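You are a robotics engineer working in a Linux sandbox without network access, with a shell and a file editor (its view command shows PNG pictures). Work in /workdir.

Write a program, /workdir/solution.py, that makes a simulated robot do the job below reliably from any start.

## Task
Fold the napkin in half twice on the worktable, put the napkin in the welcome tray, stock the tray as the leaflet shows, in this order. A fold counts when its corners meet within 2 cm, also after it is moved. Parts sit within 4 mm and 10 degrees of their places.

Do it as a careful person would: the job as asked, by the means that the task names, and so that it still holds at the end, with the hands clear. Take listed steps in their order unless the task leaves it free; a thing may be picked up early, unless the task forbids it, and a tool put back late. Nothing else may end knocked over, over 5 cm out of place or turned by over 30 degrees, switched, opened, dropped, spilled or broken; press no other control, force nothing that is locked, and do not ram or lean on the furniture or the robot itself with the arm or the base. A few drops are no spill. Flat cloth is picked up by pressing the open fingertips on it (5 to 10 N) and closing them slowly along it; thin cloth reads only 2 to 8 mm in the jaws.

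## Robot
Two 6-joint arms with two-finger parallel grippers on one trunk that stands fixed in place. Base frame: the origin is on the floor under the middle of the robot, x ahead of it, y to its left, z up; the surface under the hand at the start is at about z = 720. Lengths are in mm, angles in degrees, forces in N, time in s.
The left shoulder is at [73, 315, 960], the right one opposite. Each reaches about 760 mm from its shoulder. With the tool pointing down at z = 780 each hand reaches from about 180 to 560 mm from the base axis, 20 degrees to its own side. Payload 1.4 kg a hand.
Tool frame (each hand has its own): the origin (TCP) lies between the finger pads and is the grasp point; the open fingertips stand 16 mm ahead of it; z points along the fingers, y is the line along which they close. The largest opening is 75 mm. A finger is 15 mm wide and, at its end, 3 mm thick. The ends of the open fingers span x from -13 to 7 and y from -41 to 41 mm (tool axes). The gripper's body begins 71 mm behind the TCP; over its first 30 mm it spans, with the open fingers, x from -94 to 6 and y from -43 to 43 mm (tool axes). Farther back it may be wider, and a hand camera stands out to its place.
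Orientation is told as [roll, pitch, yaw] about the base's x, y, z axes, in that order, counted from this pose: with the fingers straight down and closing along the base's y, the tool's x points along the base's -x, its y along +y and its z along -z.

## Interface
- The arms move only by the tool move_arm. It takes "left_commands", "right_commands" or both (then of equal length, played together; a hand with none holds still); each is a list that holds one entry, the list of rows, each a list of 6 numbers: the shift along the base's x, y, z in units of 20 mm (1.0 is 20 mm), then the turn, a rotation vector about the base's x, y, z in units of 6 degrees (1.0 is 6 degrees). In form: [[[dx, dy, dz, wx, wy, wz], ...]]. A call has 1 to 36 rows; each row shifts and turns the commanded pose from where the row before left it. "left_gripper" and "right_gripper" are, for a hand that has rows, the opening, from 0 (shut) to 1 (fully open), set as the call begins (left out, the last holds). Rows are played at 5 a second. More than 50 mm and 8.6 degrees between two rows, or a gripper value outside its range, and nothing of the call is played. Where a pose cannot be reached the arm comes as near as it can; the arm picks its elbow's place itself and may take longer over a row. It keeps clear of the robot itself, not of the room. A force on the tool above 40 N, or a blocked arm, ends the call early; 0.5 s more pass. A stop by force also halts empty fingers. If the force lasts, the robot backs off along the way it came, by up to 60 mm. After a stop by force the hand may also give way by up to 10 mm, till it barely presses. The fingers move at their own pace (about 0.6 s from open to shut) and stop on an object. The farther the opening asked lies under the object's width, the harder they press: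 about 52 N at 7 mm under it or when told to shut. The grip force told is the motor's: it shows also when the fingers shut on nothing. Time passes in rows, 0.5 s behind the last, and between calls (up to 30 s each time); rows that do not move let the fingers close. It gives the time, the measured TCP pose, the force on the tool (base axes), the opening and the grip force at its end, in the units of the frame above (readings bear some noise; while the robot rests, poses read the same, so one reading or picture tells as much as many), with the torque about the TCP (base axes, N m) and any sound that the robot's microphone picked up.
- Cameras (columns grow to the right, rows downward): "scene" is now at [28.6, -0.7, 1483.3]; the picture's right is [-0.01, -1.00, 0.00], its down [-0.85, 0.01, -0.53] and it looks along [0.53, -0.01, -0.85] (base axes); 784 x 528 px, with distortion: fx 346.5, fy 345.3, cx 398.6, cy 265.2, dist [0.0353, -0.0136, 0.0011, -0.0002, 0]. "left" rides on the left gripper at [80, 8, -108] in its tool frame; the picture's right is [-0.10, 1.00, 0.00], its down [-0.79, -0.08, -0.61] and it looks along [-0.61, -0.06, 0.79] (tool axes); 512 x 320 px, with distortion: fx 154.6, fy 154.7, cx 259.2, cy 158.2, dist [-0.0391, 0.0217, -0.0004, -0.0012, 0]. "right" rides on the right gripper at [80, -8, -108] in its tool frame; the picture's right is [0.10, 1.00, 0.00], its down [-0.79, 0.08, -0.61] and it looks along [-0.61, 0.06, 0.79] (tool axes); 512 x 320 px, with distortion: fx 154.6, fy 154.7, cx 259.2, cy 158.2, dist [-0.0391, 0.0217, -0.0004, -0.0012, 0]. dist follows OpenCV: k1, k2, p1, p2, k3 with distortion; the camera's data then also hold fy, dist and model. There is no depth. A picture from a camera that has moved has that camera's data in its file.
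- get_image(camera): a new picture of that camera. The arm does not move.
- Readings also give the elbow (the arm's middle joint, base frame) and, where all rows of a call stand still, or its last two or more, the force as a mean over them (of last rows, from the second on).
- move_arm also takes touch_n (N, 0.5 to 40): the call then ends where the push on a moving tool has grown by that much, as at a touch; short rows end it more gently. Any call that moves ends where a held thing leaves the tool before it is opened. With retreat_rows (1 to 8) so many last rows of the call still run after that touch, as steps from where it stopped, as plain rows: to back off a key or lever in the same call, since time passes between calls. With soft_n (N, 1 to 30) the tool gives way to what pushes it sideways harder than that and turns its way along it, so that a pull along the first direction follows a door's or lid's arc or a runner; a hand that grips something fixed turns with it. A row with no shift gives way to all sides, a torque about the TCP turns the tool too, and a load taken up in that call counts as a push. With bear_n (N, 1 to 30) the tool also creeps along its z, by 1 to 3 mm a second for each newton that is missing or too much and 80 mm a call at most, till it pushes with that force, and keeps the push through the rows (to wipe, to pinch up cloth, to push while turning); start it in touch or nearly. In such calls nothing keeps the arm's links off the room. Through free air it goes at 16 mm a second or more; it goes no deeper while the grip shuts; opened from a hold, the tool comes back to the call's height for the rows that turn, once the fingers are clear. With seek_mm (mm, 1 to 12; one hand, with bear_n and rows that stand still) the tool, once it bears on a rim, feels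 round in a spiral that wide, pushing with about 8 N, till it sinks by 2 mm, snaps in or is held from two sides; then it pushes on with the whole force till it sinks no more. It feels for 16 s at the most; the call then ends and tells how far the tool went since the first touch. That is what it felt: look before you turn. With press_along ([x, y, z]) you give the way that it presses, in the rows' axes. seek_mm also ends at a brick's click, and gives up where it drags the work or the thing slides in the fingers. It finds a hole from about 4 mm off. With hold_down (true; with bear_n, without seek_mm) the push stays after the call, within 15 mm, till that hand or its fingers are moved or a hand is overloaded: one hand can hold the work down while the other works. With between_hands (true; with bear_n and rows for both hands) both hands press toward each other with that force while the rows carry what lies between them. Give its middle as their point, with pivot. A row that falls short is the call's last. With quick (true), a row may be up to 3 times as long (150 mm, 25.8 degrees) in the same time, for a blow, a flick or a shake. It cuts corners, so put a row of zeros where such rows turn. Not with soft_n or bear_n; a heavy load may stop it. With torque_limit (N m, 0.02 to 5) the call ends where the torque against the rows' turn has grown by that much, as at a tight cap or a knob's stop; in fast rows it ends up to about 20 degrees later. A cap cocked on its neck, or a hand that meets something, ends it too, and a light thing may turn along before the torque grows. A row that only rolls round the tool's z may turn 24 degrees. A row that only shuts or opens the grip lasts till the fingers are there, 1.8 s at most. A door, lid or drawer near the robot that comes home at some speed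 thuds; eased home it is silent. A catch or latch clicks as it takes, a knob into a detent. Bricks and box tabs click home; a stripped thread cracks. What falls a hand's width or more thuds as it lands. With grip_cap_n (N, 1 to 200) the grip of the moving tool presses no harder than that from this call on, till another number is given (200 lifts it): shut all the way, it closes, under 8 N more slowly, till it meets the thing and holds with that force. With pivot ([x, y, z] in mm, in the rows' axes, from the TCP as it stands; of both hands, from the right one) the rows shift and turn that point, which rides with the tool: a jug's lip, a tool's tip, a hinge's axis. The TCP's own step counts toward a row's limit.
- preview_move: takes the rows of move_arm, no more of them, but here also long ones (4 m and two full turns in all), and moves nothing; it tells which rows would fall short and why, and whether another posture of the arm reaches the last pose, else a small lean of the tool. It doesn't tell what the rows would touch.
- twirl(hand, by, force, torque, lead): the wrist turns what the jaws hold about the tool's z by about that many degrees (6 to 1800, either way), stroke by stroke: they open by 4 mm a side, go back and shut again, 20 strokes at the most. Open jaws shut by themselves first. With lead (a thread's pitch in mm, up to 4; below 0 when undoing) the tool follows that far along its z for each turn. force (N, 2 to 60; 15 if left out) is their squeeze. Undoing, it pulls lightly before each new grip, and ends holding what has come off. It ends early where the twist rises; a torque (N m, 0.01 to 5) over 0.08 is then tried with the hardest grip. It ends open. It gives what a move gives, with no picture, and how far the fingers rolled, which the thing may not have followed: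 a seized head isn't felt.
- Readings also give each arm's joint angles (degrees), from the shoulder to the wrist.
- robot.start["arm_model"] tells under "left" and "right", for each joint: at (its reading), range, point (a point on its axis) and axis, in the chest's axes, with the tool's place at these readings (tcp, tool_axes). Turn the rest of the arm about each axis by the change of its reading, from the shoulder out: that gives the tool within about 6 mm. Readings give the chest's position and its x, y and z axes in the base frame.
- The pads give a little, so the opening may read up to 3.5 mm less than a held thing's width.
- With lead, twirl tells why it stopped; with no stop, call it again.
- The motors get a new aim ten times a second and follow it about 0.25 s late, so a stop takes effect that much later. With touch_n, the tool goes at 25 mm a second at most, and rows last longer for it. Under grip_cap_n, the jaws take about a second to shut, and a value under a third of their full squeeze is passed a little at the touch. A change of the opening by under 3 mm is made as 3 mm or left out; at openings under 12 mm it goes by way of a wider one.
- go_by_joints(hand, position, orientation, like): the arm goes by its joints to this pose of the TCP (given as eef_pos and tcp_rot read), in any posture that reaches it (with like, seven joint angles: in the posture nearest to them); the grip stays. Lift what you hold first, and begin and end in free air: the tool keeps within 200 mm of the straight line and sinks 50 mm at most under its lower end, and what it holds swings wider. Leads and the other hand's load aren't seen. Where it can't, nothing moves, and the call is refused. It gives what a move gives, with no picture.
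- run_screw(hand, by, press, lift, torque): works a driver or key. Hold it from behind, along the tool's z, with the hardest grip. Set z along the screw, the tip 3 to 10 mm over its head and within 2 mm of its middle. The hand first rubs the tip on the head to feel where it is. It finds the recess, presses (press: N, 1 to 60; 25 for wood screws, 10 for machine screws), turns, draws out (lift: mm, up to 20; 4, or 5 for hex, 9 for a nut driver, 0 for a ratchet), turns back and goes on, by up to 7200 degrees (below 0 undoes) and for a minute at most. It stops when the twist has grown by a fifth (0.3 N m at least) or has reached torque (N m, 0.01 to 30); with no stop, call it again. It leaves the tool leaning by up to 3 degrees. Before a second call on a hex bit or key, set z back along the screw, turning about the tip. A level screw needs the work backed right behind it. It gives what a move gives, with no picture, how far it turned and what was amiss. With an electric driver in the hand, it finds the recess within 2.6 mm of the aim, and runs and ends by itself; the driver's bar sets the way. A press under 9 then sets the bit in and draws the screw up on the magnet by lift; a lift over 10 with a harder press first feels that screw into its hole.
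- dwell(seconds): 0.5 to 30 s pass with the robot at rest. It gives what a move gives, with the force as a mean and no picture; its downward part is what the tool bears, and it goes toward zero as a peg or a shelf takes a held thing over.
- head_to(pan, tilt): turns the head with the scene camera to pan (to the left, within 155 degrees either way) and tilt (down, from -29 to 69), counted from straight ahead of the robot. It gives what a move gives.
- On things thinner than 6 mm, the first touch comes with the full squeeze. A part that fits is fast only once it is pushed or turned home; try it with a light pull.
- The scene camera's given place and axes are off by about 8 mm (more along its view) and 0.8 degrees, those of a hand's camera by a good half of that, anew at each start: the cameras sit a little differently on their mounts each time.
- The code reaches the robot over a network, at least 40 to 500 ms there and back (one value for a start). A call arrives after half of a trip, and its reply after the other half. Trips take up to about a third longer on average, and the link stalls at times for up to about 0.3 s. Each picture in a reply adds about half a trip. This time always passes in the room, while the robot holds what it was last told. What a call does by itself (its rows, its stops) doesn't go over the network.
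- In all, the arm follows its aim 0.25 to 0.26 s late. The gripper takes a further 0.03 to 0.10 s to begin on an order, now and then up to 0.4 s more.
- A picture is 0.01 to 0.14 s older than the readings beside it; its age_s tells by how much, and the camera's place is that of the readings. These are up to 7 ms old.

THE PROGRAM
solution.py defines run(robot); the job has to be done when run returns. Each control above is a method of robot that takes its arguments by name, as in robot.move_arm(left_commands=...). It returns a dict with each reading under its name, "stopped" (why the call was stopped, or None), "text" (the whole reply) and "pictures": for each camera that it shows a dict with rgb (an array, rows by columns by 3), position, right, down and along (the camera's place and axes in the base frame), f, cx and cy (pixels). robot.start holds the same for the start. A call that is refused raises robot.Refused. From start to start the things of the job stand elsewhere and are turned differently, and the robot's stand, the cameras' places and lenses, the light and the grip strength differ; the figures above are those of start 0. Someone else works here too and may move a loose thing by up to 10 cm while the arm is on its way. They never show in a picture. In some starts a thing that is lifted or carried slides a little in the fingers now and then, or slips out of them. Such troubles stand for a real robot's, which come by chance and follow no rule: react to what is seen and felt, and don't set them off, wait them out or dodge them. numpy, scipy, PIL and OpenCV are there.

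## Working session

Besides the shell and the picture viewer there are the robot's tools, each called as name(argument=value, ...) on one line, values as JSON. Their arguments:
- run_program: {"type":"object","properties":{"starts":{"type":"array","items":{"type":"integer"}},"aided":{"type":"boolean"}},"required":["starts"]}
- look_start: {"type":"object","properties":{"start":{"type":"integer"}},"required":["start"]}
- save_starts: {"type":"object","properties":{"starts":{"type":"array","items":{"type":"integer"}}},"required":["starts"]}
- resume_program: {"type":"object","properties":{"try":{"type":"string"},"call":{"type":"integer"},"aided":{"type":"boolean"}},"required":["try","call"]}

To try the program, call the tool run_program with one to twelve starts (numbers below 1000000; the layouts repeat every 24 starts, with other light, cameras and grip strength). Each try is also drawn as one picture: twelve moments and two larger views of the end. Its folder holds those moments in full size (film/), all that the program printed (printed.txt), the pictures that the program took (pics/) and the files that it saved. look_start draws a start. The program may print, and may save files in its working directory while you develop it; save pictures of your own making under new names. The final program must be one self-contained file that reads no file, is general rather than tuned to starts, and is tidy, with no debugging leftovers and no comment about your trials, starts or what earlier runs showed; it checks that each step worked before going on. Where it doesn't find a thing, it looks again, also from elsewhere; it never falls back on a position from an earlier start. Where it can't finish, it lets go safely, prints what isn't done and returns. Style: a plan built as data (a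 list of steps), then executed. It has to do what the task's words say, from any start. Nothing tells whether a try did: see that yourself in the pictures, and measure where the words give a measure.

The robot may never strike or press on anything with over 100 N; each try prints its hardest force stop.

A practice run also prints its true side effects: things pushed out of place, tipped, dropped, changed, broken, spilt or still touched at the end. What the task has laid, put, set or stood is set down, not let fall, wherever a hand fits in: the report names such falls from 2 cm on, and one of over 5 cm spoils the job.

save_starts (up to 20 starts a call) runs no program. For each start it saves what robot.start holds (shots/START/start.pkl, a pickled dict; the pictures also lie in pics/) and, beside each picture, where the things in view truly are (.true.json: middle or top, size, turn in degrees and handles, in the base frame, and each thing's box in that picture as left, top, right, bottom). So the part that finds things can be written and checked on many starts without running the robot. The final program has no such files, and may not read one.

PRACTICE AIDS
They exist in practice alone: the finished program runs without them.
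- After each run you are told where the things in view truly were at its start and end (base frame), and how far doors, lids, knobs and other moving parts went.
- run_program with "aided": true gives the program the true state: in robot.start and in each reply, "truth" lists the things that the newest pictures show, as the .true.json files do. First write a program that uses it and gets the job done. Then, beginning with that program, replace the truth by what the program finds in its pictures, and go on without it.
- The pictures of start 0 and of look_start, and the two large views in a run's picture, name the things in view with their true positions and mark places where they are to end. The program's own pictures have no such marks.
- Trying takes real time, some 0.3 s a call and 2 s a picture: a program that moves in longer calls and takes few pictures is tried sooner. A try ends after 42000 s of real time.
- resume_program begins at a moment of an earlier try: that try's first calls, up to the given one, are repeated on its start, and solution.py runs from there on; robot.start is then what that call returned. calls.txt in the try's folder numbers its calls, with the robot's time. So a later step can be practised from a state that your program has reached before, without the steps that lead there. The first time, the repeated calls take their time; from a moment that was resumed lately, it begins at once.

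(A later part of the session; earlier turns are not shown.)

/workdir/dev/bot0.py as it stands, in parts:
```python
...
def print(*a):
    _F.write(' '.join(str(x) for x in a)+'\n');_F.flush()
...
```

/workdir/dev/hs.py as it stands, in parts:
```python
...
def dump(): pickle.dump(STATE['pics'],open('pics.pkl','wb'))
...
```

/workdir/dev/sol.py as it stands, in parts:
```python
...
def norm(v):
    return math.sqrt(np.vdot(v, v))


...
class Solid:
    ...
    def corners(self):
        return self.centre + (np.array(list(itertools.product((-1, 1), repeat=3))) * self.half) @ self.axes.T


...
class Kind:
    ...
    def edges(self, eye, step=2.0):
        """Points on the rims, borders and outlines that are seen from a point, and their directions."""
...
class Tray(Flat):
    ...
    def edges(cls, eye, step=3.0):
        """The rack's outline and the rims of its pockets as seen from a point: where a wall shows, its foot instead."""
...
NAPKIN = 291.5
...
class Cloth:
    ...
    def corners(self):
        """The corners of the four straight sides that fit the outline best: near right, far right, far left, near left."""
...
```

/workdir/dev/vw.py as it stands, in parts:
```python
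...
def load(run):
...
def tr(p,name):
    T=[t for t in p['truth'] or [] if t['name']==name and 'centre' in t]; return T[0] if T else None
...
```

```bash
cd /workdir/dev; cat > t218.py <<'E'
from vw import *
import hl,os
rows=[]
for d in sorted(glob.glob('/workdir/runs/*_start*')):
    r=os.path.basename(d)
    if int(r[:3]) not in (95,114,122,125,127,128,130,131): continue
    try: P=load(r)
    except Exception: continue
    S=[p for p in P if p['tag']=='scene' and p.get('cloth') is not None and tr(p,'napkin') and 'own_corners' in tr(p,'napkin')]
    for i,p in enumerate(S):
        if p.get('what')!='fold_once': continue
        q=next((q for q in S[:i][::-1] if q['cloth'].area>.85*NAPKIN**2),None)
        if q is None: continue
        def M(p):
            K=p['cloth'].corners(); return np.linalg.norm(np.roll(K,-1,axis=0)-K,axis=1),np.linalg.norm(K[:,None]-p['cloth'].outline,axis=-1).min(1)
        def G(p): C=np.array(tr(p,'napkin')['own_corners']); return sorted(norm(a-b) for a,b in itertools.combinations(C,2))
        nx=next((x for x in S[i+1:] if x.get('what') in('fold_again','spread','fold_once')),None)
        rows.append(dict(r=r[:3],area=q['cloth'].area/NAPKIN**2,sp=M(q),st=M(p),g=G(p)[1],pk=G(nx)[-1] if nx and nx['what']=='fold_again' and r[:3] in('095','114','131') else None))
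pickle.dump(rows,open('/tmp/att.pkl','wb')); print(len(rows))
def show(name,f,edges):
    print(name)
    for a,b in zip(edges,edges[1:]):
        R=[x for x in rows if a<=f(x)<b]; print(f'  {a}-{b} n{len(R)} strip',*sorted(round(x['g']) for x in R),'| pk',*sorted(round(x['pk']) for x in R if x['pk']))
show('blunt',lambda x:x['sp'][1].max(),[0,4,5.5,7,8.5,30])
show('side',lambda x:np.abs(x['sp'][0]-NAPKIN).max(),[0,6,9,13,40])
show('strip blunt',lambda x:x['st'][1][[0,3]].max(),[0,4,6,8,11,40])
show('strip short sides',lambda x:np.abs(x['st'][0][[0,2]]-145).max(),[0,3,5,7,9,40])
show('strip long',lambda x:x['st'][0][3]-291,[-40,-7,-3,3,7,40])
show('gap',lambda x:x['g'],[0,8,11,14,18,25,99])
E
timeout 550 python t218.py | cut -c1-260
```

```text
101
blunt
  0-4 n31 strip 4 4 6 7 8 8 9 9 9 9 9 11 12 12 12 12 12 13 13 13 13 14 14 15 17 17 18 18 20 28 29 | pk 10 17 18 23 24 26 28 30 34 41 43
  4-5.5 n24 strip 2 4 5 5 5 7 7 7 8 8 8 9 9 10 11 12 12 15 16 16 20 20 21 28 | pk 9 12 17 17 24 27 31 35 35
  5.5-7 n27 strip 3 8 9 9 9 9 9 10 11 11 11 12 12 12 14 14 15 15 16 16 16 16 17 19 20 21 30 | pk 9 9 11 13 16 16 24 26 28 29 32 35 42
  7-8.5 n12 strip 5 6 7 7 8 9 15 16 19 28 28 30 | pk 25 25 28 31 40 56
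  8.5-30 n7 strip 6 8 10 12 12 15 17 | pk 21 26 37
side
  0-6 n23 strip 2 5 6 7 7 8 8 9 9 9 9 9 9 10 11 11 12 13 13 14 17 21 29 | pk 9 9 10 11 12 13 18 27 41 43
  6-9 n37 strip 4 5 5 7 7 8 8 8 8 9 9 9 9 10 10 11 12 12 12 12 12 13 14 14 14 15 15 16 16 16 16 16 17 17 18 19 20 | pk 16 17 17 24 24 25 26 26 28 29 31 32 34 35 35 37
  9-13 n38 strip 3 4 4 5 6 6 7 7 8 8 9 9 9 11 11 12 12 12 12 12 12 13 15 15 15 15 17 18 19 20 20 20 28 28 28 28 30 30 | pk 9 16 17 21 23 24 25 26 28 30 31 35 40 56
  13-40 n3 strip 16 16 21 | pk 28 42
strip blunt
  0-4 n6 strip 7 9 12 12 15 30 | pk 18 40
  4-6 n29 strip 2 3 4 5 5 5 6 7 7 8 8 8 8 9 9 9 9 9 9 9 10 11 11 12 12 14 16 18 20 | pk 9 9 13 16 23 24 24 27 28 34 35 41
  6-8 n32 strip 4 5 6 7 7 7 8 8 8 8 9 9 9 10 11 11 12 12 12 13 13 15 15 15 16 17 17 17 20 28 28 29 | pk 9 10 12 16 17 21 25 26 26 31 35 35 37 42 43
  8-11 n26 strip 4 6 9 9 10 11 12 12 12 12 12 13 13 14 14 15 16 16 16 16 16 17 18 19 21 28 | pk 11 17 17 25 26 28 29 30 31 32 56
  11-40 n8 strip 14 15 19 20 20 21 28 30 | pk 24 28
strip short sides
  0-3 n48 strip 3 4 4 5 5 5 5 6 6 7 7 7 7 7 7 8 8 8 9 9 9 9 9 9 9 10 10 11 11 11 12 12 12 12 13 14 15 15 15 16 16 16 16 17 18 28 28 29 | pk 9 9 9 16 17 17 18 23 24 25 25 26 26 28 28 31 34 35 37 41 42 56
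  3-5 n27 strip 2 4 6 8 8 9 9 9 9 11 12 12 12 12 12 12 13 13 14 14 15 15 16 16 17 20 30 | pk 10 21 24 26 27 29 30 32 35 40
  5-7 n21 strip 8 8 8 9 9 10 11 13 14 15 16 17 17 18 19 20 20 20 21 28 30 | pk 11 12 13 16 17 24 28 31 35 43
  7-9 n3 strip 12 19 21 | pk
  9-40 n2 strip 12 28 | pk
strip long
  -40--7 n1 strip 20 | pk 31
  -7--3 n1 strip 16 | pk 16
  -3-3 n42 strip 2 3 4 5 5 6 6 7 8 8 8 9 9 9 9 9 9 9 9 9 9 10 10 11 11 11 12 12 12 12 14 15 15 16 16 16 17 17 28 28 29 30 | pk 9 9 10 11 12 13 21 24 26 27 31 32 35 35 35 40 41 42 56
  3-7 n40 strip 4 4 5 5 6 7 7 7 8 8 8 8 9 9 9 10 11 11 12 12 12 12 12 12 12 12 13 13 13 15 15 15 16 16 17 17 18 19 20 28 | pk 16 17 17 17 18 23 24 25 25 26 26 28 28 30 34 37 43
  7-40 n17 strip 7 7 8 13 14 14 14 15 16 18 19 20 20 21 21 28 30 | pk 9 24 28 29
gap
  0-8 n20 strip 2 3 4 4 4 5 5 5 5 6 6 6 7 7 7 7 7 7 8 8 | pk 9 9 17 21 23 24 27 28 35
  8-11 n23 strip 8 8 8 8 8 8 9 9 9 9 9 9 9 9 9 9 9 9 9 10 10 10 11 | pk 9 10 11 12 13 17 25 35 37 41
  11-14 n22 strip 11 11 11 11 12 12 12 12 12 12 12 12 12 12 12 12 13 13 13 13 14 14 | pk 18 24 26 26 29 30 32 34 43
  14-18 n20 strip 14 14 15 15 15 15 15 15 16 16 16 16 16 16 16 17 17 17 17 18 | pk 16 16 17 25 26 28 28 31 42
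  18-25 n9 strip 18 19 19 20 20 20 20 21 21 | pk 24 31
  25-99 n7 strip 28 28 28 28 29 30 30 | pk 35 40 56
```

```bash
cd /workdir/dev; python - <<'E'
import re
s=open('t218.py').read()
s=s.replace("rows.append(dict(r=r[:3],","rows.append(dict(run=r,n=q['n'],K=q['cloth'].corners(),T=np.array(tr(q,'napkin')['own_corners']),TS=np.array(tr(p,'napkin')['own_corners']),TP=nx and np.array(tr(nx,'napkin')['own_corners']),k=sum(x.get('what')=='fold_once' for x in S[:i]),r=r[:3],")
s=s[:s.index('def show')]+'''
for x in sorted([x for x in rows if x['pk']],key=lambda x:x['pk']):
    K=x['K']; o=[np.linalg.norm(x['T']-k,axis=1).argmin() for k in K]; T=x['T'][o]; S=x['TS'][o]; P=x['TP'][o]; P=P-np.median(P,axis=0)
    I=lambda a:' '.join(f'{v:3.0f}' for v in a)
    print(f"{x['pk']:2.0f} {x['r']} k{x['k']} a{x['area']:.2f} s",I(x['sp'][0]-NAPKIN),'b',I(x['sp'][1]),f"d{norm(K[0]-K[2])-norm(K[1]-K[3]):3.0f}",'st',I(np.r_[(S[1]-S[0])[:2],(S[2]-S[3])[:2]]),'px',I(P[:,0]),'py',I(P[:,1]))
'''
open('t219.py','w').write(s)
E
timeout 550 python t219.py | tr -s ' '
```

```text
101
 9 114 k0 a1.00 s 3 -1 -4 1 b 4 1 1 3 d -2 st 0 5 2 3 px 0 -0 -2 2 py -2 3 2 -2
 9 095 k0 a0.96 s -11 3 -8 -7 b 1 2 6 1 d 2 st -1 3 1 -1 px 2 -2 -4 2 py -2 4 0 -0
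 9 095 k0 a0.98 s -5 -1 -3 -5 b 1 3 6 1 d 1 st 8 -3 1 1 px 6 -2 -2 2 py -2 2 -4 4
10 095 k0 a0.99 s -2 -0 -2 -3 b 2 3 3 2 d -3 st 5 0 1 1 px 2 2 -6 -2 py -0 0 2 -0
11 095 k1 a1.00 s -2 0 1 0 b 6 6 1 6 d -9 st 9 -2 4 3 px 2 -2 -4 6 py 3 -3 -1 1
12 114 k1 a0.99 s -2 -5 -2 2 b 4 2 2 5 d -4 st 2 0 8 1 px 6 -1 1 -3 py 0 2 -0 -4
13 114 k0 a1.00 s -1 -1 1 2 b 6 1 1 6 d 2 st 1 -4 3 2 px 2 2 -2 -2 py -1 -3 2 1
16 131 k1 a0.97 s -4 -1 -6 -8 b 1 2 7 1 d-19 st 4 2 16 -2 px -3 -2 2 10 py 1 -1 -1 9
16 114 k3 a0.96 s -12 1 -8 -4 b 2 3 7 1 d -9 st -6 -6 -4 -5 px 2 -12 2 -2 py 2 8 -2 -2
17 114 k1 a0.97 s -6 2 -7 -7 b 1 4 1 1 d-10 st 0 -2 2 -3 px 0 -14 0 1 py 2 -4 -2 2
17 114 k1 a0.97 s -3 -6 -10 1 b 4 1 1 2 d 10 st -3 4 4 7 px -1 1 -5 7 py 0 6 -10 0
17 114 k0 a0.96 s -8 1 -7 -8 b 3 5 4 2 d -9 st -1 2 14 8 px -2 -2 2 4 py 8 2 -8 -2
18 131 k0 a0.99 s -4 -2 -1 -2 b 3 1 3 1 d 2 st 1 -1 0 1 px -2 2 -6 6 py -0 6 0 -2
21 114 k3 a0.96 s -12 -1 -5 -8 b 3 2 9 3 d -8 st -4 -2 1 -6 px 0 -15 2 0 py 2 8 -2 -6
23 114 k0 a0.97 s -10 -4 -4 -2 b 1 0 4 2 d 10 st 3 4 3 3 px 6 0 -14 -0 py -4 0 4 -0
24 095 k0 a0.98 s -4 0 -8 1 b 1 5 1 0 d 6 st 1 3 4 3 px 10 3 -3 -8 py -1 1 15 -6
24 114 k0 a0.97 s -6 1 -5 -9 b 2 0 2 0 d 23 st 3 0 4 6 px 2 -2 -16 4 py 0 2 -14 -0
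24 114 k1 a0.98 s -7 -1 -3 -3 b 3 6 5 4 d 7 st 10 9 16 12 px 4 0 -14 0 py -8 3 8 -3
25 114 k1 a0.97 s -8 3 -9 -4 b 2 2 8 1 d 4 st -1 -4 1 -3 px -4 2 -2 12 py 10 -8 8 -10
25 114 k2 a0.96 s -9 -13 -1 -1 b 7 7 3 8 d 6 st -4 -10 -14 -6 px 8 -10 -8 12 py -0 0 -2 6
26 114 k2 a0.98 s -7 -7 -4 2 b 6 2 3 5 d 3 st -1 -3 -2 0 px -0 -16 0 2 py 0 2 -0 -0
26 095 k0 a0.97 s 0 -3 -9 -5 b 2 9 3 1 d-13 st 6 -10 4 -4 px -2 -18 2 6 py 3 -6 -3 5
26 114 k0 a0.97 s -11 4 -2 -9 b 3 4 4 2 d 8 st -3 2 -2 3 px 4 8 -16 -4 py -7 -5 8 5
27 095 k0 a0.99 s -1 -4 -5 -0 b 3 2 3 4 d -5 st 1 -1 -1 1 px -3 -20 3 5 py 2 -12 2 -2
28 114 k4 a0.96 s -7 2 -14 -6 b 1 7 6 2 d 4 st -1 2 -3 6 px 6 5 -16 -5 py -10 -6 6 10
28 114 k0 a0.98 s -6 -1 -0 -7 b 2 2 3 0 d 5 st 1 10 10 10 px 8 6 -18 -6 py -4 3 6 -3
28 114 k0 a0.97 s -11 -9 -3 4 b 4 8 2 4 d -1 st -1 -3 -2 -5 px 0 -16 2 -0 py 4 14 -6 -4
29 114 k0 a0.98 s 1 -7 -4 -3 b 3 2 4 6 d-15 st 7 -7 5 -4 px -2 -16 2 4 py 2 -12 -2 8
30 114 k3 a0.94 s -7 -13 -6 -8 b 2 3 2 4 d-19 st 10 -6 10 -5 px -4 -18 4 9 py 4 -8 -4 5
31 114 k0 a0.98 s -3 -7 -6 3 b 7 1 3 6 d -3 st -15 3 0 1 px 1 -1 -20 5 py 2 -4 16 -2
31 114 k1 a0.96 s -3 -12 -5 -1 b 5 5 5 1 d 15 st 20 -1 3 0 px 4 13 -6 -4 py -2 22 -2 2
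32 114 k0 a0.99 s -2 -6 -2 3 b 7 0 1 4 d -2 st 6 -4 -1 1 px 12 -8 -2 2 py 19 -6 -1 1
34 131 k0 a0.98 s -4 0 -6 -1 b 4 2 2 2 d-14 st 4 -6 0 -3 px -5 -20 10 5 py 2 -14 2 -2
35 131 k0 a0.98 s -7 3 1 -6 b 6 5 5 2 d 4 st -3 1 7 0 px -6 -4 4 10 py -2 2 -30 4
35 114 k1 a0.95 s -5 -11 -6 -10 b 2 2 5 1 d -1 st 0 -28 14 -12 px 25 1 -2 -1 py -1 6 -23 1
35 095 k0 a0.98 s -4 -2 -7 -0 b 1 5 4 2 d-12 st 3 -3 8 0 px 6 6 -18 -6 py -2 0 22 -0
37 131 k0 a0.98 s -8 3 -1 -4 b 1 3 9 2 d 1 st 1 7 2 -2 px 10 -2 -14 2 py 14 -0 -14 0
40 131 k1 a0.97 s -11 -4 -6 0 b 3 8 1 3 d 11 st 13 27 1 -1 px -17 7 -5 5 py -4 -19 4 19
41 095 k0 a1.00 s -1 3 -2 -3 b 2 1 4 3 d -3 st 6 -3 -1 -1 px -7 -24 11 7 py 0 -13 8 0
42 114 k2 a0.96 s -14 4 -5 -11 b 6 4 4 1 d -5 st -5 -11 1 3 px 8 -2 -28 2 py 0 6 -16 0
43 114 k0 a0.97 s -2 -5 -6 -4 b 3 1 1 2 d -4 st 11 -6 3 -4 px -0 -30 0 2 py 8 -24 -2 2
56 114 k3 a0.96 s -7 -3 -13 2 b 5 6 7 4 d 4 st 22 1 -4 4 px -3 -16 3 7 py 4 46 -6 -4
```

```bash
cd /workdir/dev; for r in $(ls ../runs | cut -c1-3 | uniq); do n=$(cat ../runs/${r}_*/log.txt 2>/dev/null | grep -c SEATED); [ $n -gt 7 ] && echo -n "$r:$n/$(ls -d ../runs/${r}_* | wc -l) "; done; echo; for d in ../runs/114_* ../runs/095_*; do n=$(grep -c SEATED $d/log.txt); [ $n -gt 0 ] && echo "${d##*runs/} $(grep "DID put_in" $d/log.txt | tail -1 | cut -d']' -f1) $(tail -1 $d/log.txt | cut -c1-40) seated $n $(sed -n '/DID put_in_tray True/,$p' $d/log.txt | grep TROUBLE | sed -E 's/.*TROUBLE (.{45}).*/\1/' | sort | uniq -c | tr -s ' ' | tr '\n' ';' | cut -c1-300)"; done
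```

```text
082:10/4 083:80/12 085:23/12 095:32/12 114:46/12 122:8/12 
114_start1012 [685 1727s 4145r [1154 2880s 5562r] END seated 8  1 the cup cannot be set down as it is held ['in; 1 the flask cannot be set down as it is held ['; 1 the honey jar is not where it was seen ['stoc;
114_start1013 [266 604s 1229r [733 1637s 2451r] END seated 8  1 the apricot jar is seen differently each time;
114_start1021 [196 432s 947r [835 1685s 2469r] END seated 10  2 the heart cannot be set down as it is held [';
114_start1023 [897 2006s 5113r [1301 2954s 6116r] END seated 4  2 stopped in row 13 (right hand): the held thin; 2 the heart cannot be set down as it is held ['; 6 the heart is not in the fingers ['stock', 'ma; 7 the heart is not where it was seen ['stock', ; 1 the honey jar keeps turning in the fingers [';
114_start1025 [1572 4013s 9085r [2018 5081s 10316r] END seated 8  1 the cup cannot be set down as it is held ['in; 1 the right hand cannot reach [ 507. -104. 810; 1 the right hand cannot reach [ 559. -172. 807;
114_start1027 [918 2320s 5276r [1432 3486s 6685r] END seated 8  1 the cup does not go into its pocket ['stock',; 1 the heart cannot be set down as it is held ['; 4 the heart is not where it was seen ['stock', ; 1 the honey jar keeps turning in the fingers [';
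095_start1006  [478 1105s 1734r] PARTS DONE seated 8 
095_start987  [489 1226s 1791r] PARTS DONE seated 8 
095_start991  [516 1100s 1777r] PARTS DONE seated 8 
095_start992  [537 1095s 1735r] PARTS DONE seated 8 
```

```bash
cd /workdir/dev; cat src/l_parts.py | head -c 29500
```

```text
# ---------------------------------------------------------------- handling the parts

# Points of the pads that may meet a part, the best first.
PADS = np.array([[-1.0, 0, 0], [1, 0, 8], [4, 0, 11]])
LEANS = [*range(-65, 66, 5), *range(-150, -79, 10), *range(80, 151, 10)]
ANY_SPIN = range(0, 360, 10)
POCKET_DEPTH = RACK_Z - BED_Z


@dataclass(eq=False)
class Hold:
    """How a part sits in the fingers: the pose of its foot in the tool's frame, and the point of the pads that meets it."""
    kind: Kind
    foot: tuple
    pad: np.ndarray
    width: float
    cost: float

    def tool_at(self, pose, spin=0):
        R = pose[1] @ turn(math.radians(spin) * Z) @ self.foot[1].T
        return pose[0] - R @ self.foot[0], R

    def part_at(self, pose):
        return Part(self.kind, (pose[0] + pose[1] @ self.foot[0], pose[1] @ self.foot[1]))

    def tilt_cost(self, pose):
        return min((np.degrees(np.arccos(clamp(-self.tool_at(pose, spin)[1][2, 2]))) / 40) ** 2 for spin in range(0, 360, 90))

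    def spheres(self, pose):
        """Spheres round the part for a pose of the tool."""
        radius, (p, R) = max(self.kind.widest, self.width / 2, 16), self.part_at(pose).pose
        heights = np.linspace(radius / 2, self.kind.height - radius / 2, int(self.kind.height / radius) + 1)
        return p + heights[:, None] * R[:, 2], np.full(len(heights), 1.12 * radius)

    def closed_at(self, meant, pose):
        """The hold that comes of shutting the fingers at `pose` instead of the pose that was meant."""
        S = turn(turn_of(pose[1].T @ meant[1]) * Y)
        return replace(self, foot=(S @ self.foot[0] + (meant[0] - pose[0]) @ pose[1] * [1, 0, 1], S @ self.foot[1]))

    def is_like(self, other):
        return self.kind is other.kind and self.width == other.width and angle_between(self.foot[1], other.foot[1]) < 25

    def seen(self, pose, view, hidden_by):
        """The hold as a picture shows it, for the part may have slid between the pads."""
        middle, part, fits = pose[0] + pose[1] @ self.pad, self.part_at(pose), []
        lever = (middle - part.pose[0]) @ part.pose[1]
        spread = np.array([2.5, 1.5, 2.5, 1.5, 3, 1.5] if self.width < 12 else [2.5, 1.5, 2.5, 3, 3, 3])
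        for slid, swung in [(slid, 0) for slid in (0, -7, 7, -14, 14)] + [(0, swung) for swung in (-14, 14, -28, 28, -42, 42)]:
            R = turn(math.radians(swung) * pose[1][:, 1]) @ part.pose[1]
            edges = self.kind.edges((view.p - middle) @ R + lever) - [lever, 0 * Z]
            (p, R), fit = fit_edges(view, edges, (middle + slid * R[:, 2], R), spread, pose[1], (5, 4, 3, 2, 1.5, 1.5), hidden_by)
            fits.append((fit - abs(slid) / 70 - 0.12 * (swung != 0), (pose[1].T @ (p - R @ lever - pose[0]), pose[1].T @ R)))
            if fits[0][0] > 0.62:
                break
        fit, foot = max(fits, key=lambda f: f[0])
        HOOK('inhand', self, foot, fit, view, pose, hidden_by)
        return replace(self, foot=foot) if fit > 0.35 else self


@functools.cache
def holds(kind):
    return [Hold(kind, (pad - height * R[2], R.T), pad, width, 0.5 * min(i, 1) + 0.5 * k)
            for (i, (height, width, yaw)), (k, pad) in itertools.product(enumerate(kind.grips), enumerate(PADS))
            for R in ([tool(0, 0, -90), tool(0, 0, 90)] if yaw is None else [tool(yaw, lean) for lean in LEANS])]


def above(pose, by):
    """A tool's pose drawn back upward, along the pads."""
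    return shifted(pose, by * unit(Z - pose[1][2, 1] * pose[1][:, 1]))


def spins_of(kind):
    """The turns about its axis that leave a part as it is."""
    return (0, 180) if kind.slab else ANY_SPIN


def sits_in(part, seat):
    """Whether a sighting shows a part upright in its pocket and, if it is not round, along the rack."""
    off, R = part.pose[0] - seat[0], seat[1].T @ part.pose[1]
    askew = part.kind.slab and abs(wrap(bearing(R[:, 0]), 180)) > 7.5
    return part.fit > 0.45 and norm(flat(off)) < 6 and abs(off[2]) < 4.2 and R[2, 2] > 0.985 and not askew


@dataclass
class Reach:
    """A hand at a part, with the opening that it has room for."""
    pose: tuple
    opening: float
    cost: float


@dataclass
class Goal:
    """A pose for a part, the turns about its axis that will do as well, and its pocket if it is in one."""
    pose: tuple
    spins: range
    cost: float = 0.0
    pocket: int = None


@dataclass
class Move:
    arm: Arm
    hold: Hold
    pick: Reach
    goal: Goal
    cost: float


class PartWork(Worker):
    """Taking parts, standing them up, handing them over by way of the table and setting them into their pockets."""

    failed_holds = ()
    move = None
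    margin = 6.0

    def reach(self, arm, hold, pose, spins, solids, spares=(24, 14, 8), margin=6.0):
        """The best way for a hand to come down with a hold at a part's pose, or None. `margin` is kept from joint ends and things."""
        choices, best, margin = [], None, min(margin, self.margin)
        for spin in spins:
            p, R = hold.tool_at(pose, spin)
            if abs(R[2, 1]) < 0.52 and R[2, 2] < -0.4 and arm.chain.solve((p, R), -6) is not None:
                q = arm.joints((p, R), margin)
                if q is not None:
                    tilt = np.degrees(np.arccos(clamp(-R[2, 2])))
                    sight = np.linspace(p + 25 * Z + R @ arm.camera.p, pose[0] + 45 * Z, 7), np.zeros(7)
                    blind = max(26 - clearance(sight, solids), 0) / 14
                    choices.append(((tilt / 40) ** 2 + (R[2, 1] / 0.25) ** 2 + (q[5] / 1.7) ** 4 + (q[4] / 2 - 0.785) ** 2 + blind ** 2, q, (p, R)))
        for cost, q, at in sorted(choices, key=lambda choice: choice[0]):
            if best and cost > best.cost:
                break
            for k, spare in enumerate(spares) if arm.joints(above(at, 50), margin / 2) is not None else ():
                room = self.room_above(arm, q, at, hold.width + spare, solids)
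                total = cost + 0.5 * k + (max(16 - room, 0) / 7) ** 2
                if room > margin - 1 and (not best or total < best.cost):
                    best = Reach(at, hold.width + spare, total)
                if room > 16:
                    break
        return best

    @staticmethod
    def room_above(arm, q, pose, opening, solids):
        """How much room a hand has on its way down to a pose. The fingers need less than the rest."""
        (middles, radii), n = arm.shape(q, opening), 2 * len(FINGER)
        over_table = middles[:, 2] - radii - TABLE_Z
        room = min(over_table[n:].min() - 3, 4 + 3 * over_table[:n].min())
        radii = np.r_[radii[:n] - 3, radii[n:]]
        way = np.vstack([middles + above(pose, by)[0] - pose[0] for by in (0, 20, 50)])
        return room if room < 0 else min(room, clearance((way, np.tile(radii, 3)), solids))

    def reach_goal(self, arm, hold, goal, solids, margin=6.0):
        return self.reach(arm, hold, goal.pose, goal.spins, solids, (16, 8), margin)

    def hold_cost(self, hold):
        return hold.cost + 1.5 * sum(map(hold.is_like, self.failed_holds))

    def plan(self, arms, part, goals, useful=lambda pose: True):
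        """A cheap move that takes a part to one of the goals, where its pose is `useful`; None if there is none."""
        solids, moves = self.solids(part), []
        for arm in arms if goals else ():
            wanted = len(moves) + 3
            for hold in sorted(holds(part.kind), key=lambda hold: self.hold_cost(hold) + hold.tilt_cost(part.pose) + hold.tilt_cost(goals[0].pose)):
                pick = hold.tilt_cost(goals[0].pose) < 3 and self.reach(arm, hold, part.pose, spins_of(part.kind), solids)
                for goal in goals if pick else ():
                    put = self.reach_goal(arm, hold, goal, solids)
                    if put and useful(hold.part_at(put.pose).pose):
                        loose_turn = 2.0 * (goal.pocket is not None and part.kind is BELL and hold.width > 12)
                        fixed = replace(goal, pose=hold.part_at(put.pose).pose, spins=spins_of(part.kind) if goal.spins is ANY_SPIN else goal.spins)
                        moves.append(Move(arm, hold, pick, fixed, self.hold_cost(hold) + pick.cost + put.cost + goal.cost + loose_turn))
                        break
                if len(moves) >= wanted:
                    break
        return min(moves, key=lambda move: move.cost, default=None)

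    def spots(self, wish, part=None, count=10, apart=45):
        """Free spots of the table with their costs, roomy ones near a wished point first."""
        points = self.table.points[25:190:8, 40:-40:8].reshape(-1, 3) + 15 * Z
        room = np.min([solid.distance(points - 10 * Z) for solid in self.things(part) + [self.tray.hull] + self.kept_free], axis=0)
        if self.cloth:
            outline = self.cloth.outline[:, :2].astype(np.float32)
            room = np.minimum(room, [-cv2.pointPolygonTest(outline, tuple(p[:2]), True) for p in points])
        costs = np.linalg.norm(points[:, :2] - wish[:2], axis=1) / 150 + (np.maximum(90 - room, 0) / 35) ** 2 + 1e3 * (room < 38)
        found = []
        for i in np.argsort(costs):
            if len(found) < count and costs[i] < 1e3 and all(norm(flat(points[i] - other)) > apart for _, other in found):
                found.append((costs[i], at_height(points[i], TABLE_Z)))
        return found

    @property
    def middle(self):
        """The place on the table that both hands reach best."""
        return np.array([self.table.low[0] + 105, 0, TABLE_Z])

    def standing_goals(self, wish, part=None, **options):
        return [Goal((spot, np.eye(3)), ANY_SPIN, cost) for cost, spot in self.spots(wish, part, **options)]

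    def lying_goals(self, kind, wish, part=None):
        return [Goal((p[0], R), spins_of(kind), cost) for cost, spot in self.spots(wish, part, 3, 70) for yaw in range(0, 360, 30)
                for p, R in [resting(kind, True, self.floor)(spot[None], yaw)]]

    def next_move(self, part, pocket):
        """The move that brings a part nearest to its pocket."""
        kind, solids = part.kind, self.solids(part)
        seat = Goal(Tray.seat(self.tray.rack, pocket), spins_of(kind), pocket=pocket)
        fitting = (hold for hold in sorted(holds(kind), key=lambda hold: hold.cost + 2 * hold.tilt_cost(seat.pose))
                   if self.reach_goal(self.right, hold, seat, solids))
        onward = list(itertools.islice(fitting, 12))
        if not onward:
            raise Trouble(f'the pocket for the {kind.name} is out of reach')

        def goes_on(pose):
            return any(self.reach(self.right, hold, pose, spins_of(kind), solids) for hold in onward)

        def stands_up(pose):
            return self.plan(self.arms, replace(part, pose=pose), standing[:3])

        def moves():
            direct = None if part.lying else self.plan([self.right], part, [seat])
            if direct and (direct.pick.cost < 1.2 or norm(flat(part.middle - self.middle)) < 110):
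                yield direct
            yield self.plan(self.arms, part, standing, goes_on) or direct
            yield self.plan(self.arms, part, self.standing_goals(self.middle + 150 * Y, part, count=16, apart=80) * part.lying)
            yield self.plan(self.arms, part, self.lying_goals(kind, self.middle + [40, 60, 0], part) * part.lying, stands_up)

        standing, found = self.standing_goals(self.middle, part), []
        for move in filter(None, moves()):
            found.append((self.hold_cost(move.hold) + move.pick.cost + 3 * len(found), move))
            if min(cost for cost, _ in found) < 3 * len(found) + 2:
                break
        return min(found, key=lambda choice: choice[0], default=(0, None))[1]

    def way_aside(self, part, wish):
        """A move that takes a part to a free spot near a point."""
        return (self.plan(self.arms, part, self.standing_goals(wish, part))
                or self.plan(self.arms, part, self.lying_goals(part.kind, wish, part) * part.lying))

    @staticmethod
    def tipped(kind, seat):
        """Poses of a part that leans on the rim of a pocket."""
        return [(seat[0] + kind.profile[1][1] * math.sin(math.radians(tilt)) * Z - 0.2 * tilt * way, turn(math.radians(tilt) * np.cross(Z, way)) @ seat[1])
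                for tilt in (15, 35, 55) for way in map(heading, range(0, 360, 30))]

    def sighting(self, view, hand, part, guesses=(), itself=None):
        """A part near where it is expected in a hand's picture."""
        others = np.any([hand & False] + [other.pixels(view) for other in self.parts if other is not itself
                                          and norm(other.middle - part.middle) < 120], axis=0)
        votes = Votes(view, self.table, 45, hand | others & ~part.pixels(view), grow(silhouette(view, self.board.solids()), 2))
        return close_sighting(votes, part, guesses, self.floor, hand)

    def sight(self, arm, part):
        """Looks at a loose part from above and corrects what is known of it."""
        view, seats = self.look(arm), [Tray.seat(self.tray.rack, pocket) for pocket in range(len(POCKETS)) if pocket not in self.seated]
        guesses = [pose for seat in seats if norm(flat(seat[0] - part.middle)) < 30 for pose in [seat] + self.tipped(part.kind, seat)]
        seen = self.sighting(view, arm.own_pixels(), part, guesses, part)
        HOOK('sight', part, seen, view)
        if seen.score * seen.fit < 200 and (seen.fit < 0.45 or seen.score < 60):
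            raise Trouble(f'the {part.kind.name} is not where it was seen')
        part.pose = seen.pose
        if seen.pose[1][2, 2] > 0.993:
            part.pose = seen.middle - seen.kind.height / 2 * Z, turn(np.radians(bearing(seen.pose[1][:, 0])) * Z)
        elif seen.lying:
            foot, R = resting(part.kind, True, self.floor)(np.array([seen.pose[0], 2 * seen.middle - seen.pose[0]]), 0)
            part.pose = shifted(seen.pose, max(foot[:, 2].min() + R[2, 2] * part.kind.height / 2 - seen.middle[2], 0) * Z)

    def pick(self, part, planner):
        """Takes a part for the present move, or for a new one from the planner if it lies differently. Returns the arm and the goal."""
        for _ in range(4):
            move, arm, hovered = self.move, self.move.arm, self.move.pick.pose
            self.travel({arm: self.raised(arm, above(hovered, 50), 15), **self.parking(self.other(arm))}, dict.fromkeys(self.arms, FULL_OPENING))
            self.sight(arm, part)
            near = [spin for spin in spins_of(part.kind) if angle_between(move.hold.tool_at(part.pose, spin)[1], hovered[1]) < 25]
            pick = self.reach(arm, move.hold, part.pose, near, self.solids(part), margin=4)
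            if pick and norm(pick.pose[0] - hovered[0]) < 30:
                break
            self.move = first([planner()], f'no hand can take the {part.kind.name}')
        else:
            raise Trouble(f'the {part.kind.name} is seen differently each time')
        self.body.move({arm: [above(pick.pose, 45)]}, pace=14, grips={arm: pick.opening})
        self.body.move({arm: [above(pick.pose, 1)]}, pace=10)
        self.body.settle({arm: pick.pose}, within=1.5, rounds=2, upright=1.0, degrees=2.5)
        HOOK('atpick', arm, pick, move)
        if norm(arm.pose[0] - pick.pose[0]) > 9:
            raise Trouble(f'the hand does not get to the {part.kind.name}')
        hold = move.hold.closed_at(pick.pose, arm.pose)
        self.body.grip({arm: 0}, rows=8, grip_cap_n=part.kind.squeeze)
        arm.hold = hold
        self.check_hold(arm)
        self.loose.remove(part)
        return arm, move.goal

    @staticmethod
    def check_hold(arm):
        hold = arm.hold
        if not (max(hold.width - 5.5, 1.5) < arm.opening < hold.width + 4 and arm.squeeze > 2):
            arm.hold = None
            raise Trouble(f'the {hold.kind.name} is not in the fingers')

    def low_way(self, arm, goal):
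        """A joint track that takes a held part to a pose, no higher than it must go to clear the things."""
        hold, solids = arm.hold, self.solids()

        def spheres(q):
            return tuple(map(np.concatenate, zip(arm.shape(q, hold.width), hold.spheres(arm.to_true(arm.chain.pose(q))))))

        def at_level(q, level, least=-1e3):
            for _ in range(2):
                middles, radii = spheres(q)
                p, R = arm.to_true(arm.chain.pose(q))
                try:
                    q = arm.joints(self.leaned(arm, nib_of((p, R)) + max(level - (middles[:, 2] - radii).min(), least) * Z, R, 3.0), 1)
                except Trouble:
                    break
            return q

        end = first([arm.joints(goal, 1)], f'the {arm.name} hand cannot reach {goal[0].round()}')
        for level in TABLE_Z + np.array([8, 25, 42, 60, 80, 110, 150, 200]):
            a, b = at_level(arm.q, level, 0), at_level(end, level, 0)
            over = [a] + [at_level(q, level) for q in np.linspace(a, b, int(np.abs(b - a).max() / 0.12) + 3)[1:-1]] + [b]
            if all(clearance(spheres(q), solids) > 7 for q in over):
                break
        HOOK('level', level - TABLE_Z)
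        rise, fall = (self.joints_between(arm, *ends) for ends in ((arm.q, a), (b, end)))
        return arm.along_joints(*rise, *over, *fall, end)

    @staticmethod
    def joints_between(arm, a, b):
        between = (arm.chain.solve(blend(arm.chain.pose(a), arm.chain.pose(b), t), 1) for t in (0.25, 0.5, 0.75))
        return [q for q in between if q is not None]

    def in_front_of(self, point, arm, view):
        """The pixels of a hand's picture that the hand covers, or parts that are nearer than a point."""
        nearer = [part.pixels(view) for part in self.parts if norm(part.middle - view.p) < norm(point - view.p) and norm(part.middle - point) > 20]
        return np.any(nearer + [arm.own_pixels()], axis=0)

    def see_hold(self, arm, view):
        arm.hold = arm.hold.seen(arm.pose, view, self.in_front_of(arm.pose[0], arm, view))

    def bring_over(self, arm, goal, height):
        """Carries the held part to above a goal, and looks how it sits in the fingers there. Returns the picture and the part's pose to be."""
        for _ in range(3):
            put = first([self.reach_goal(arm, arm.hold, goal, self.solids(), 1.0)], f'the {arm.hold.kind.name} cannot be set down as it is held')
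            pose = arm.hold.part_at(put.pose).pose
            self.body.follow({arm: self.low_way(arm, shifted(put.pose, height * Z))}, pace=24, rest=2)
            self.check_hold(arm)
            view = self.look(arm)
            self.see_hold(arm, view)
            again = self.reach(arm, arm.hold, pose, [0], self.solids(), (16, 8), 1.0)
            if again and angle_between(again.pose[1], put.pose[1]) < 10:
                return view, pose, again.opening
        raise Trouble(f'the {arm.hold.kind.name} keeps turning in the fingers')

    def release(self, arm, opening):
        arm.hold = None
        self.body.grip({arm: opening}, rows=4)
        self.body.move({arm: [self.raised(arm, arm.pose, 25), self.raised(arm, arm.pose, 65)]}, pace=12)

    def set_down(self, arm, goal):
        _, pose, opening = self.bring_over(arm, goal, 22)
        self.body.move({arm: [shifted(arm.hold.tool_at(pose), 4 * Z)]}, pace=6)
        self.body.bear_down(arm, 2.0, 6)
        HOOK('set', arm, pose)
        part = arm.hold.part_at(arm.pose)
        self.loose.append(replace(part, pose=(at_height(part.pose[0], pose[0][2]), pose[1])))
        self.release(arm, opening)

    def rack_in(self, arm, view, rack, part, shifts=(0,)):
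        """The rack's pose near a guess in a hand's picture, in which a part hides some of it."""
        behind = [arm.own_pixels(), part.pixels(view)] + [Part(kind, Tray.seat(rack, k)).pixels(view) for k, kind in self.seated.items()]
        rack, fit = self.tray.rack_seen(view, rack, grow(np.any(behind, axis=0), 1), shifts)
        HOOK('rack', rack, fit, view, behind)
        if fit < 0.4 - 0.08 * len(self.failed_holds):
            raise Trouble('the tray is not where it was seen')
        return rack

    def aim(self, arm, goal, guess):
        """Brings the held part over its pocket; without a guess at the rack from close by, first above the parts beside it.

        Returns the rack's pose, the tool's pose that seats the part, and the opening to let go with.
        """
        rack, spin = guess or self.tray.rack, bearing(goal.pose[1][:, 0]) - self.tray.yaw
        beside = any(norm(Tray.seat(rack, pocket)[0] - goal.pose[0]) < 62 for pocket in self.seated)
        for height in [48] * (beside and not guess) + [POCKET_DEPTH + 20] * 3:
            seat = Tray.seat(rack, goal.pocket)
            view, pose, opening = self.bring_over(arm, replace(goal, pose=(seat[0], seat[1] @ turn(np.radians(spin) * Z))), height)
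            part, turned = arm.hold.part_at(arm.pose), bearing((seat[1].T @ pose[1])[:, 0])
            rack = self.rack_in(arm, view, rack, part, (0, -10, 10))
            at = arm.hold.tool_at(Tray.seat(rack, goal.pocket), turned)
            HOOK('off', part.middle - Tray.seat(rack, goal.pocket)[0], arm)
            if height < 40 and norm(flat(at[0] - arm.pose[0])) < 9:
                break
        return rack, at, opening

    def lower(self, arm, at):
        """Lets the held part down into a pocket. Tells whether the hand got deep enough."""
        over = shifted(at, (POCKET_DEPTH + 4) * Z)
        for _ in range(2):
            self.body.move({arm: [over]}, pace=6)
            self.body.settle({arm: over}, within=0.6, rounds=4, upright=0.3, degrees=2.0)
            HOOK('over', arm, at)
            self.body.move({arm: [shifted(at, (POCKET_DEPTH - 4) * Z)]}, pace=4, loaded=True)
            miss = norm(flat(arm.pose[0] - at[0]))
            HOOK('rim', arm, at)
            self.body.bear_down(arm, 2.0, 4)
            HOOK('down', arm, at)
            self.check_hold(arm)
            if arm.pose[0][2] < at[0][2] + 6:
                return True
            if miss < 1.0:
                break
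        return False

    def in_pocket(self, arm, kind, rack, pocket, shifts=(0,)):
        """The part at a pocket as a hand's picture shows it, and whether it sits there as it should."""
        view = self.glance(arm)
        part = Part(kind, Tray.seat(self.rack_in(arm, view, rack, Part(kind, Tray.seat(rack, pocket)), shifts), pocket))
        seat, hidden_by = part.pose, self.in_front_of(part.middle, arm, view)
        seen = part.fitted(view, np.array([1.5, 1.5, 2, 2, 2, 6]), reaches=(4, 3, 2, 1.5, 1.5), hidden_by=hidden_by)
        if not sits_in(seen, seat):
            seen = self.sighting(view, arm.own_pixels(), part, self.tipped(kind, seat))
        HOOK('inpocket', seen, seat, view, pocket)
        return seen, sits_in(seen, seat)

    def is_in_pocket(self, kind, pocket):
        """Goes and looks from close by whether a part sits in a pocket; where it does not seem to, from a second place."""
        arm, seat, doubts = self.right, Tray.seat(self.tray.rack, pocket)[0], 0
        way = unit(flat(seat) - arm.chain.base)
        for back, up, yaw in ((15, 55, 0), (35, 45, 25), (50, 35, -20), (70, 45, 0), (95, 45, 10)):
            with contextlib.suppress(Trouble):
                pose = self.leaned(arm, seat + (kind.height + up) * Z - back * way, tool(bearing(way) + yaw), room=12, opening=50)
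                self.travel({arm: pose}, {arm: 50})
                self.look(arm)
                if self.in_pocket(arm, kind, self.tray.rack, pocket, (0, -10, 10))[1]:
                    return True
                doubts += 1
            if doubts == 2:
                break
        return False

    def insert(self, arm, goal):
        """Sets the held part into its pocket, guided by pictures that show both."""
        kind, pocket, rack = arm.hold.kind, goal.pocket, None
        for nudge in (0, 0, 2, -2, 0, 3.5, -3.5):
            rack, at, opening = self.aim(arm, goal, rack)
            at = shifted(at, (kind.seems_farther + nudge) * unit(flat(-at[1] @ arm.camera.p)))
            if self.lower(arm, at) and self.stays_upright(arm):
                break
            self.body.move({arm: [shifted(at, (POCKET_DEPTH + 12) * Z)]}, pace=6)
        else:
            raise Trouble(f'the {kind.name} does not go into its pocket')
        self.release(arm, opening)
        seen, sits = self.in_pocket(arm, kind, rack, pocket)
        if not sits:
            self.loose.append(seen)
            raise Trouble(f'the {kind.name} does not sit in its pocket')
        self.count_seated(kind, pocket)

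    def stays_upright(self, arm):
        """Whether the held part has kept its place in the fingers, as it does unless it is pushed on the pocket's rim."""
        before = arm.hold
        self.see_hold(arm, self.glance(arm))
        HOOK('kept', before, arm.hold)
        return angle_between(before.foot[1], arm.hold.foot[1]) < 9 and norm(before.foot[0] - arm.hold.foot[0]) < 6.5

    def count_seated(self, kind, pocket):
        HOOK('seated', kind, pocket)
        self.wanted.remove(kind)
        self.seated[pocket] = kind

    def rid_of(self, arm):
        """Empties a hand after a mishap."""
        try:
            if arm.hold:
                self.check_hold(arm)
                self.body.move({arm: [self.raised(arm, arm.pose, 15)]}, pace=8)
                goals = self.standing_goals(self.middle) + self.lying_goals(arm.hold.kind, self.middle)
                self.set_down(arm, first((goal for goal in goals if self.reach_goal(arm, arm.hold, goal, self.solids())), 'no place'))
        except Trouble:
            if arm.hold:
                lowest = (arm.hold.spheres(arm.pose)[0][:, 2].min() - arm.hold.kind.widest / 2 - TABLE_Z)
                self.body.play({arm: arm.along_line(shifted(arm.pose, -lowest * Z))}, pace=6, touch_n=8)
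        if nib_of(arm.pose)[2] < TRAVEL_Z - 40:
            self.release(arm, min(arm.opening + 16, FULL_OPENING))

    def make(self, part, planner):
        """Makes the move that a planner gives for a part. Tells whether there was one."""
        self.move = planner()
        if not self.move:
            return False
        try:
            arm, goal = self.pick(part, planner)
            (self.set_down if goal.pocket is None else self.insert)(arm, goal)
            self.failed_holds = ()
        except Trouble:
            self.failed_holds += (self.move.hold,)
            for arm in self.arms:
                self.rid_of(arm)
            raise
        return True

    def make_room(self, place, but=None):
        """Takes the part that is nearest to a place, of those that can be taken, out of the way."""
        wishes = [np.array([self.table.low[0] + x, y, TABLE_Z]) for x, y in ((130, 440), (110, 0), (110, 250))]
        wish = next(wish for wish in wishes if norm(wish - place) > 220)
        for part in sorted(self.loose, key=lambda part: norm(part.middle - place) + 3 * max(130 - norm(part.middle - wish), 0))[:4]:
            if part is not but and norm(part.middle - place) < 200 and self.make(part, functools.partial(self.way_aside, part, wish)):
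                return
        raise Trouble('nothing can be taken out of the way')

    def stock(self, kind, pocket):
        """Brings a part of a kind into its pocket."""
        complaint, self.kept_free = Trouble(f'the {kind.name} does not get into its pocket'), []
        for attempt in range(16):
            self.margin = (6.0, 4.0, 2.5, 2.5)[attempt // 4]
            try:
                self.observe()
                part = min((part for part in self.loose if part.kind is kind), default=None,
                           key=lambda part: norm(part.middle - self.middle) - 1e3 * (self.tray.hull.distance(part.pose[0]) < 0))
                first([part], f'the {kind.name} is not seen')
                if norm(flat(part.middle - Tray.seat(self.tray.rack, pocket)[0])) < 12 and self.is_in_pocket(kind, pocket):
                    self.loose.remove(part)
                    self.count_seated(kind, pocket)
                elif not self.make(part, functools.partial(self.next_move, part, pocket)):
                    self.make_room(part.middle, part)
            except Trouble as trouble:
                complaint = trouble
                HOOK('trouble', trouble)
            if pocket in self.seated:
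                return
        raise complaint

    def stock_all(self, *items):
        """Brings parts into a row of pockets; the far end first where the row points away from the arm."""
        start, end = (norm(Tray.seat(self.tray.rack, pocket)[0] - self.right.chain.base) for _, pocket in (items[0], items[-1]))
        for kind, pocket in items[::-1] if end > start + 20 * len(items) else items:
            if pocket not in self.seated:
                self.stock(kind, pocket)

    def doubtful_pockets(self):
        """The pockets whose parts the head does not see well, or whose parts may have been turned."""
        self.observe()
        view = self.overview()
        votes, spread = Votes(view, self.table, 22), np.array([2, 2, 0.1, 0.1, 0.1, 3])
        seen = {pocket: Part(kind, Tray.seat(self.tray.rack, pocket)).fitted(view, spread, reaches=(1.5, 1.5)).scored(votes)
                for pocket, kind in self.seated.items()}
        for pocket, part in seen.items():
            HOOK('final', part, pocket)
        return [pocket for pocket, part in seen.items() if part.kind.slab or part.fit < 0.5 or part.score < 280]

    def check_stock(self):
        """Looks whether all parts still
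```

```bash
cd /workdir/dev; diff src/l_parts.py src_old18/l_parts.py | wc -l; sed -n '/SEATED honey/,$p' ../runs/114_start1023/log.txt | grep -v -E "look |level|rack" | sed -E 's/^\[([0-9]+)[^]]*\]/\1/; s/ +/ /g; s/\[.stock.*//' | cut -c1-150 | head -50
```

```text
0
1012 SEATED honey jar
1015 OBSERVE cpu 1.3 tray [-1.2 1.3] 0.2 [518.0, -413.0] -5.0
1017 SIGHT apricot jar err [-1.7 0.4 -0.7] tilt 0/0 moved [ 0.8 2.5 -0.7] score 1833 fit 0.85
1019 PICK left apricot jar ypl [-20.3 -0. 0. ] w 40 pad 0.0 open 64 cost 0.1 err [-0.5 0.3 1.3] goal None [402.4 -6.2 720. ]
1020 grip left 39.3 36.2N nib [368.5 152.5 751.6] [-20.1 0.2 0.1] F [ 0.6 -1.2 3.8]
1022 inhand fit 0.85 shift [-1.8 1. 0.9] turn [-0.5 -0.8 -0. ] err [-1.3 -3.3 -1.2] tilt 0/1
1024 SET [ 5.4 0. -1.4] F [ 1.3 -1.5 5.2]
1025 grip left 56.1 0.0N nib [401.2 -1.7 738.6] [-39.9 0.2 -0.4] F [ 0.3 -1.3 1.4]
1029 OBSERVE cpu 1.4 tray [-1.2 1.3] 0.2 [518.0, -413.0] -5.0
1031 SIGHT apricot jar err [-1.7 1.2 -1.1] tilt 0/0 moved [-2.1 2.1 -1.1] score 1370 fit 0.71
1035 PICK right apricot jar ypl [46. 5. 0.] w 40 pad 0.0 open 64 cost 1.5 err [-1.1 0.7 -1.4] goal 2 [ 550.6 -275.5 726. ]
1036 grip right 38.6 36.7N nib [401.4 -6.6 740. ] [46.1 5.1 0.5] F [-4.4 -4.3 0.2]
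1038 inhand fit 0.82 shift [-1.4 -0.1 1.1] turn [ 0.1 -0.8 -0. ] err [-0.6 1.3 -1.7] tilt 1/1
1038 OFF [ 1.1 -3.9 71.8] true [-0.1 -3.4 48. ] tilt 1
1040 inhand fit 0.91 shift [-0.2 -0.8 -0.2] turn [ 0. -0.2 0.1] err [-0.4 1.8 -0.5] tilt 0/1
1040 OFF [-4. 1.3 44.4] true [-6.1 1.6 21. ] tilt 1
1045 OVER [-1. -0.8 14.7] F [-7.4 0.8 0.3]
1046 RIM [ 4. 4.7 11. ] F [-4. -0.2 -0.1]
1047 DOWN [8.1 7.4 9. ] F [-1.9 0.3 2.8]
1052 OVER [-0.7 -2.1 15.4] F [ 3.4 0.9 -2.4]
1053 RIM [-4.6 -1.3 8.8] F [-2.9 -0.3 2. ]
1054 DOWN [-4.6 -1.3 8.8] F [-3.4 -0.5 3.8]
1057 inhand fit 0.92 shift [-0.2 0.2 -0.3] turn [-0.1 -0.4 -0. ] err [-0.7 2.3 -1.1] tilt 1/2
1057 OFF [-3.2 -0.6 44.8] true [-4.1 -0.4 22. ] tilt 2
1062 OVER [-3.7 -2.3 10.6] F [-8.5 -0.3 -0.3]
1063 RIM [-2.8 -0.3 9.6] F [ 8.3 -0.5 0.6]
1064 DOWN [-2.9 -0.2 9.1] F [ 7.2 -1.4 2.6]
1069 OVER [-3.9 -2.3 14.9] F [-3.2 -0.2 -2.4]
1070 RIM [-0.6 -0.2 6.8] F [-9.2 -0.3 -1. ]
1071 DOWN [1.5 1. 1.6] F [-3.8 0.2 1. ]
1072 inhand fit 0.85 shift [ 0.6 0. -0.1] turn [ 0.6 0.6 -0.1] err [-0.9 2. -2.2] tilt 1/1
1072 KEPT 1 [ 0.6 0. -0.1]
1073 grip right 55.8 0.1N nib [ 550. -270.3 748.5] [-35.1 4.7 0.4] F [-4.4 -0.1 0.3]
1075 INPOCKET apricot jar True [ 1.2 0.1 -0.3] tilt 1 yaw 0 fit 0.84 score 0 true [-0.1 0.6 0. ] tilt 0
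1075 SEATED apricot jar
1078 OBSERVE cpu 1.3 tray [-1.3 1.4] 0.2 [518.0, -413.0] -5.0
1080 SIGHT cranberry jar err [-2.2 0.5 -2.2] tilt 1/0 moved [ 0.4 0.6 -2.2] score 1693 fit 0.73
1082 PICK left cranberry jar ypl [ 1.9 -0. 0. ] w 40 pad 0.0 open 64 cost 0.1 err [-0.7 -0.3 1.2] goal None [402.4 -6.2 720. ]
1083 grip left 38.9 36.5N nib [458.6 306. 748.9] [ 2. -0. 0.] F [ 0.2 -0.2 4.4]
1085 inhand fit 0.74 shift [-2. 0.7 -0.7] turn [ 0.2 -0.7 -0.1] err [-1.1 -3.1 -2.5] tilt 1/1
1087 SET [ 2. 2.2 -2.2] F [-1.2 0.3 5.3]
1088 grip left 55.8 0.1N nib [398.3 0.3 736.2] [-39.7 0.2 0.6] F [-0.5 -0.3 2.2]
1092 OBSERVE cpu 1.4 tray [-1.3 1.3] 0.3 [518.0, -413.0] -5.0
1094 SIGHT cranberry jar err [-0.8 2.1 -2.2] tilt 3/0 moved [-1.8 4. -2.2] score 1588 fit 0.66
1098 PICK right cranberry jar ypl [42.9 5. 0. ] w 40 pad 0.0 open 64 cost 2.6 err [1. 1.7 1.4] goal 1 [ 495.7 -270.9 726. ]
1099 grip right 39.3 36.1N nib [399.7 -1.5 741.6] [43.2 5.3 0.8] F [-5.1 -4.4 1.6]
1101 inhand fit 0.70 shift [ 0.1 -0.3 -0.5] turn [ 0.1 -0.6 -0. ] err [-0.6 1.6 -1.3] tilt 0/1
1101 OFF [-1.9 -2.3 64.7] true [-3.3 -2.1 42. ] tilt 1
1103 inhand fit 0.70 shift [ 0.1 0. -0. ] turn [ 0.3 -0.1 -0. ] err [-0.6 2.1 -1. ] tilt 1/0
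1103 OFF [ 1.2 -2.5 57.4] true [-0.3 -2.1 34. ] tilt 0
```

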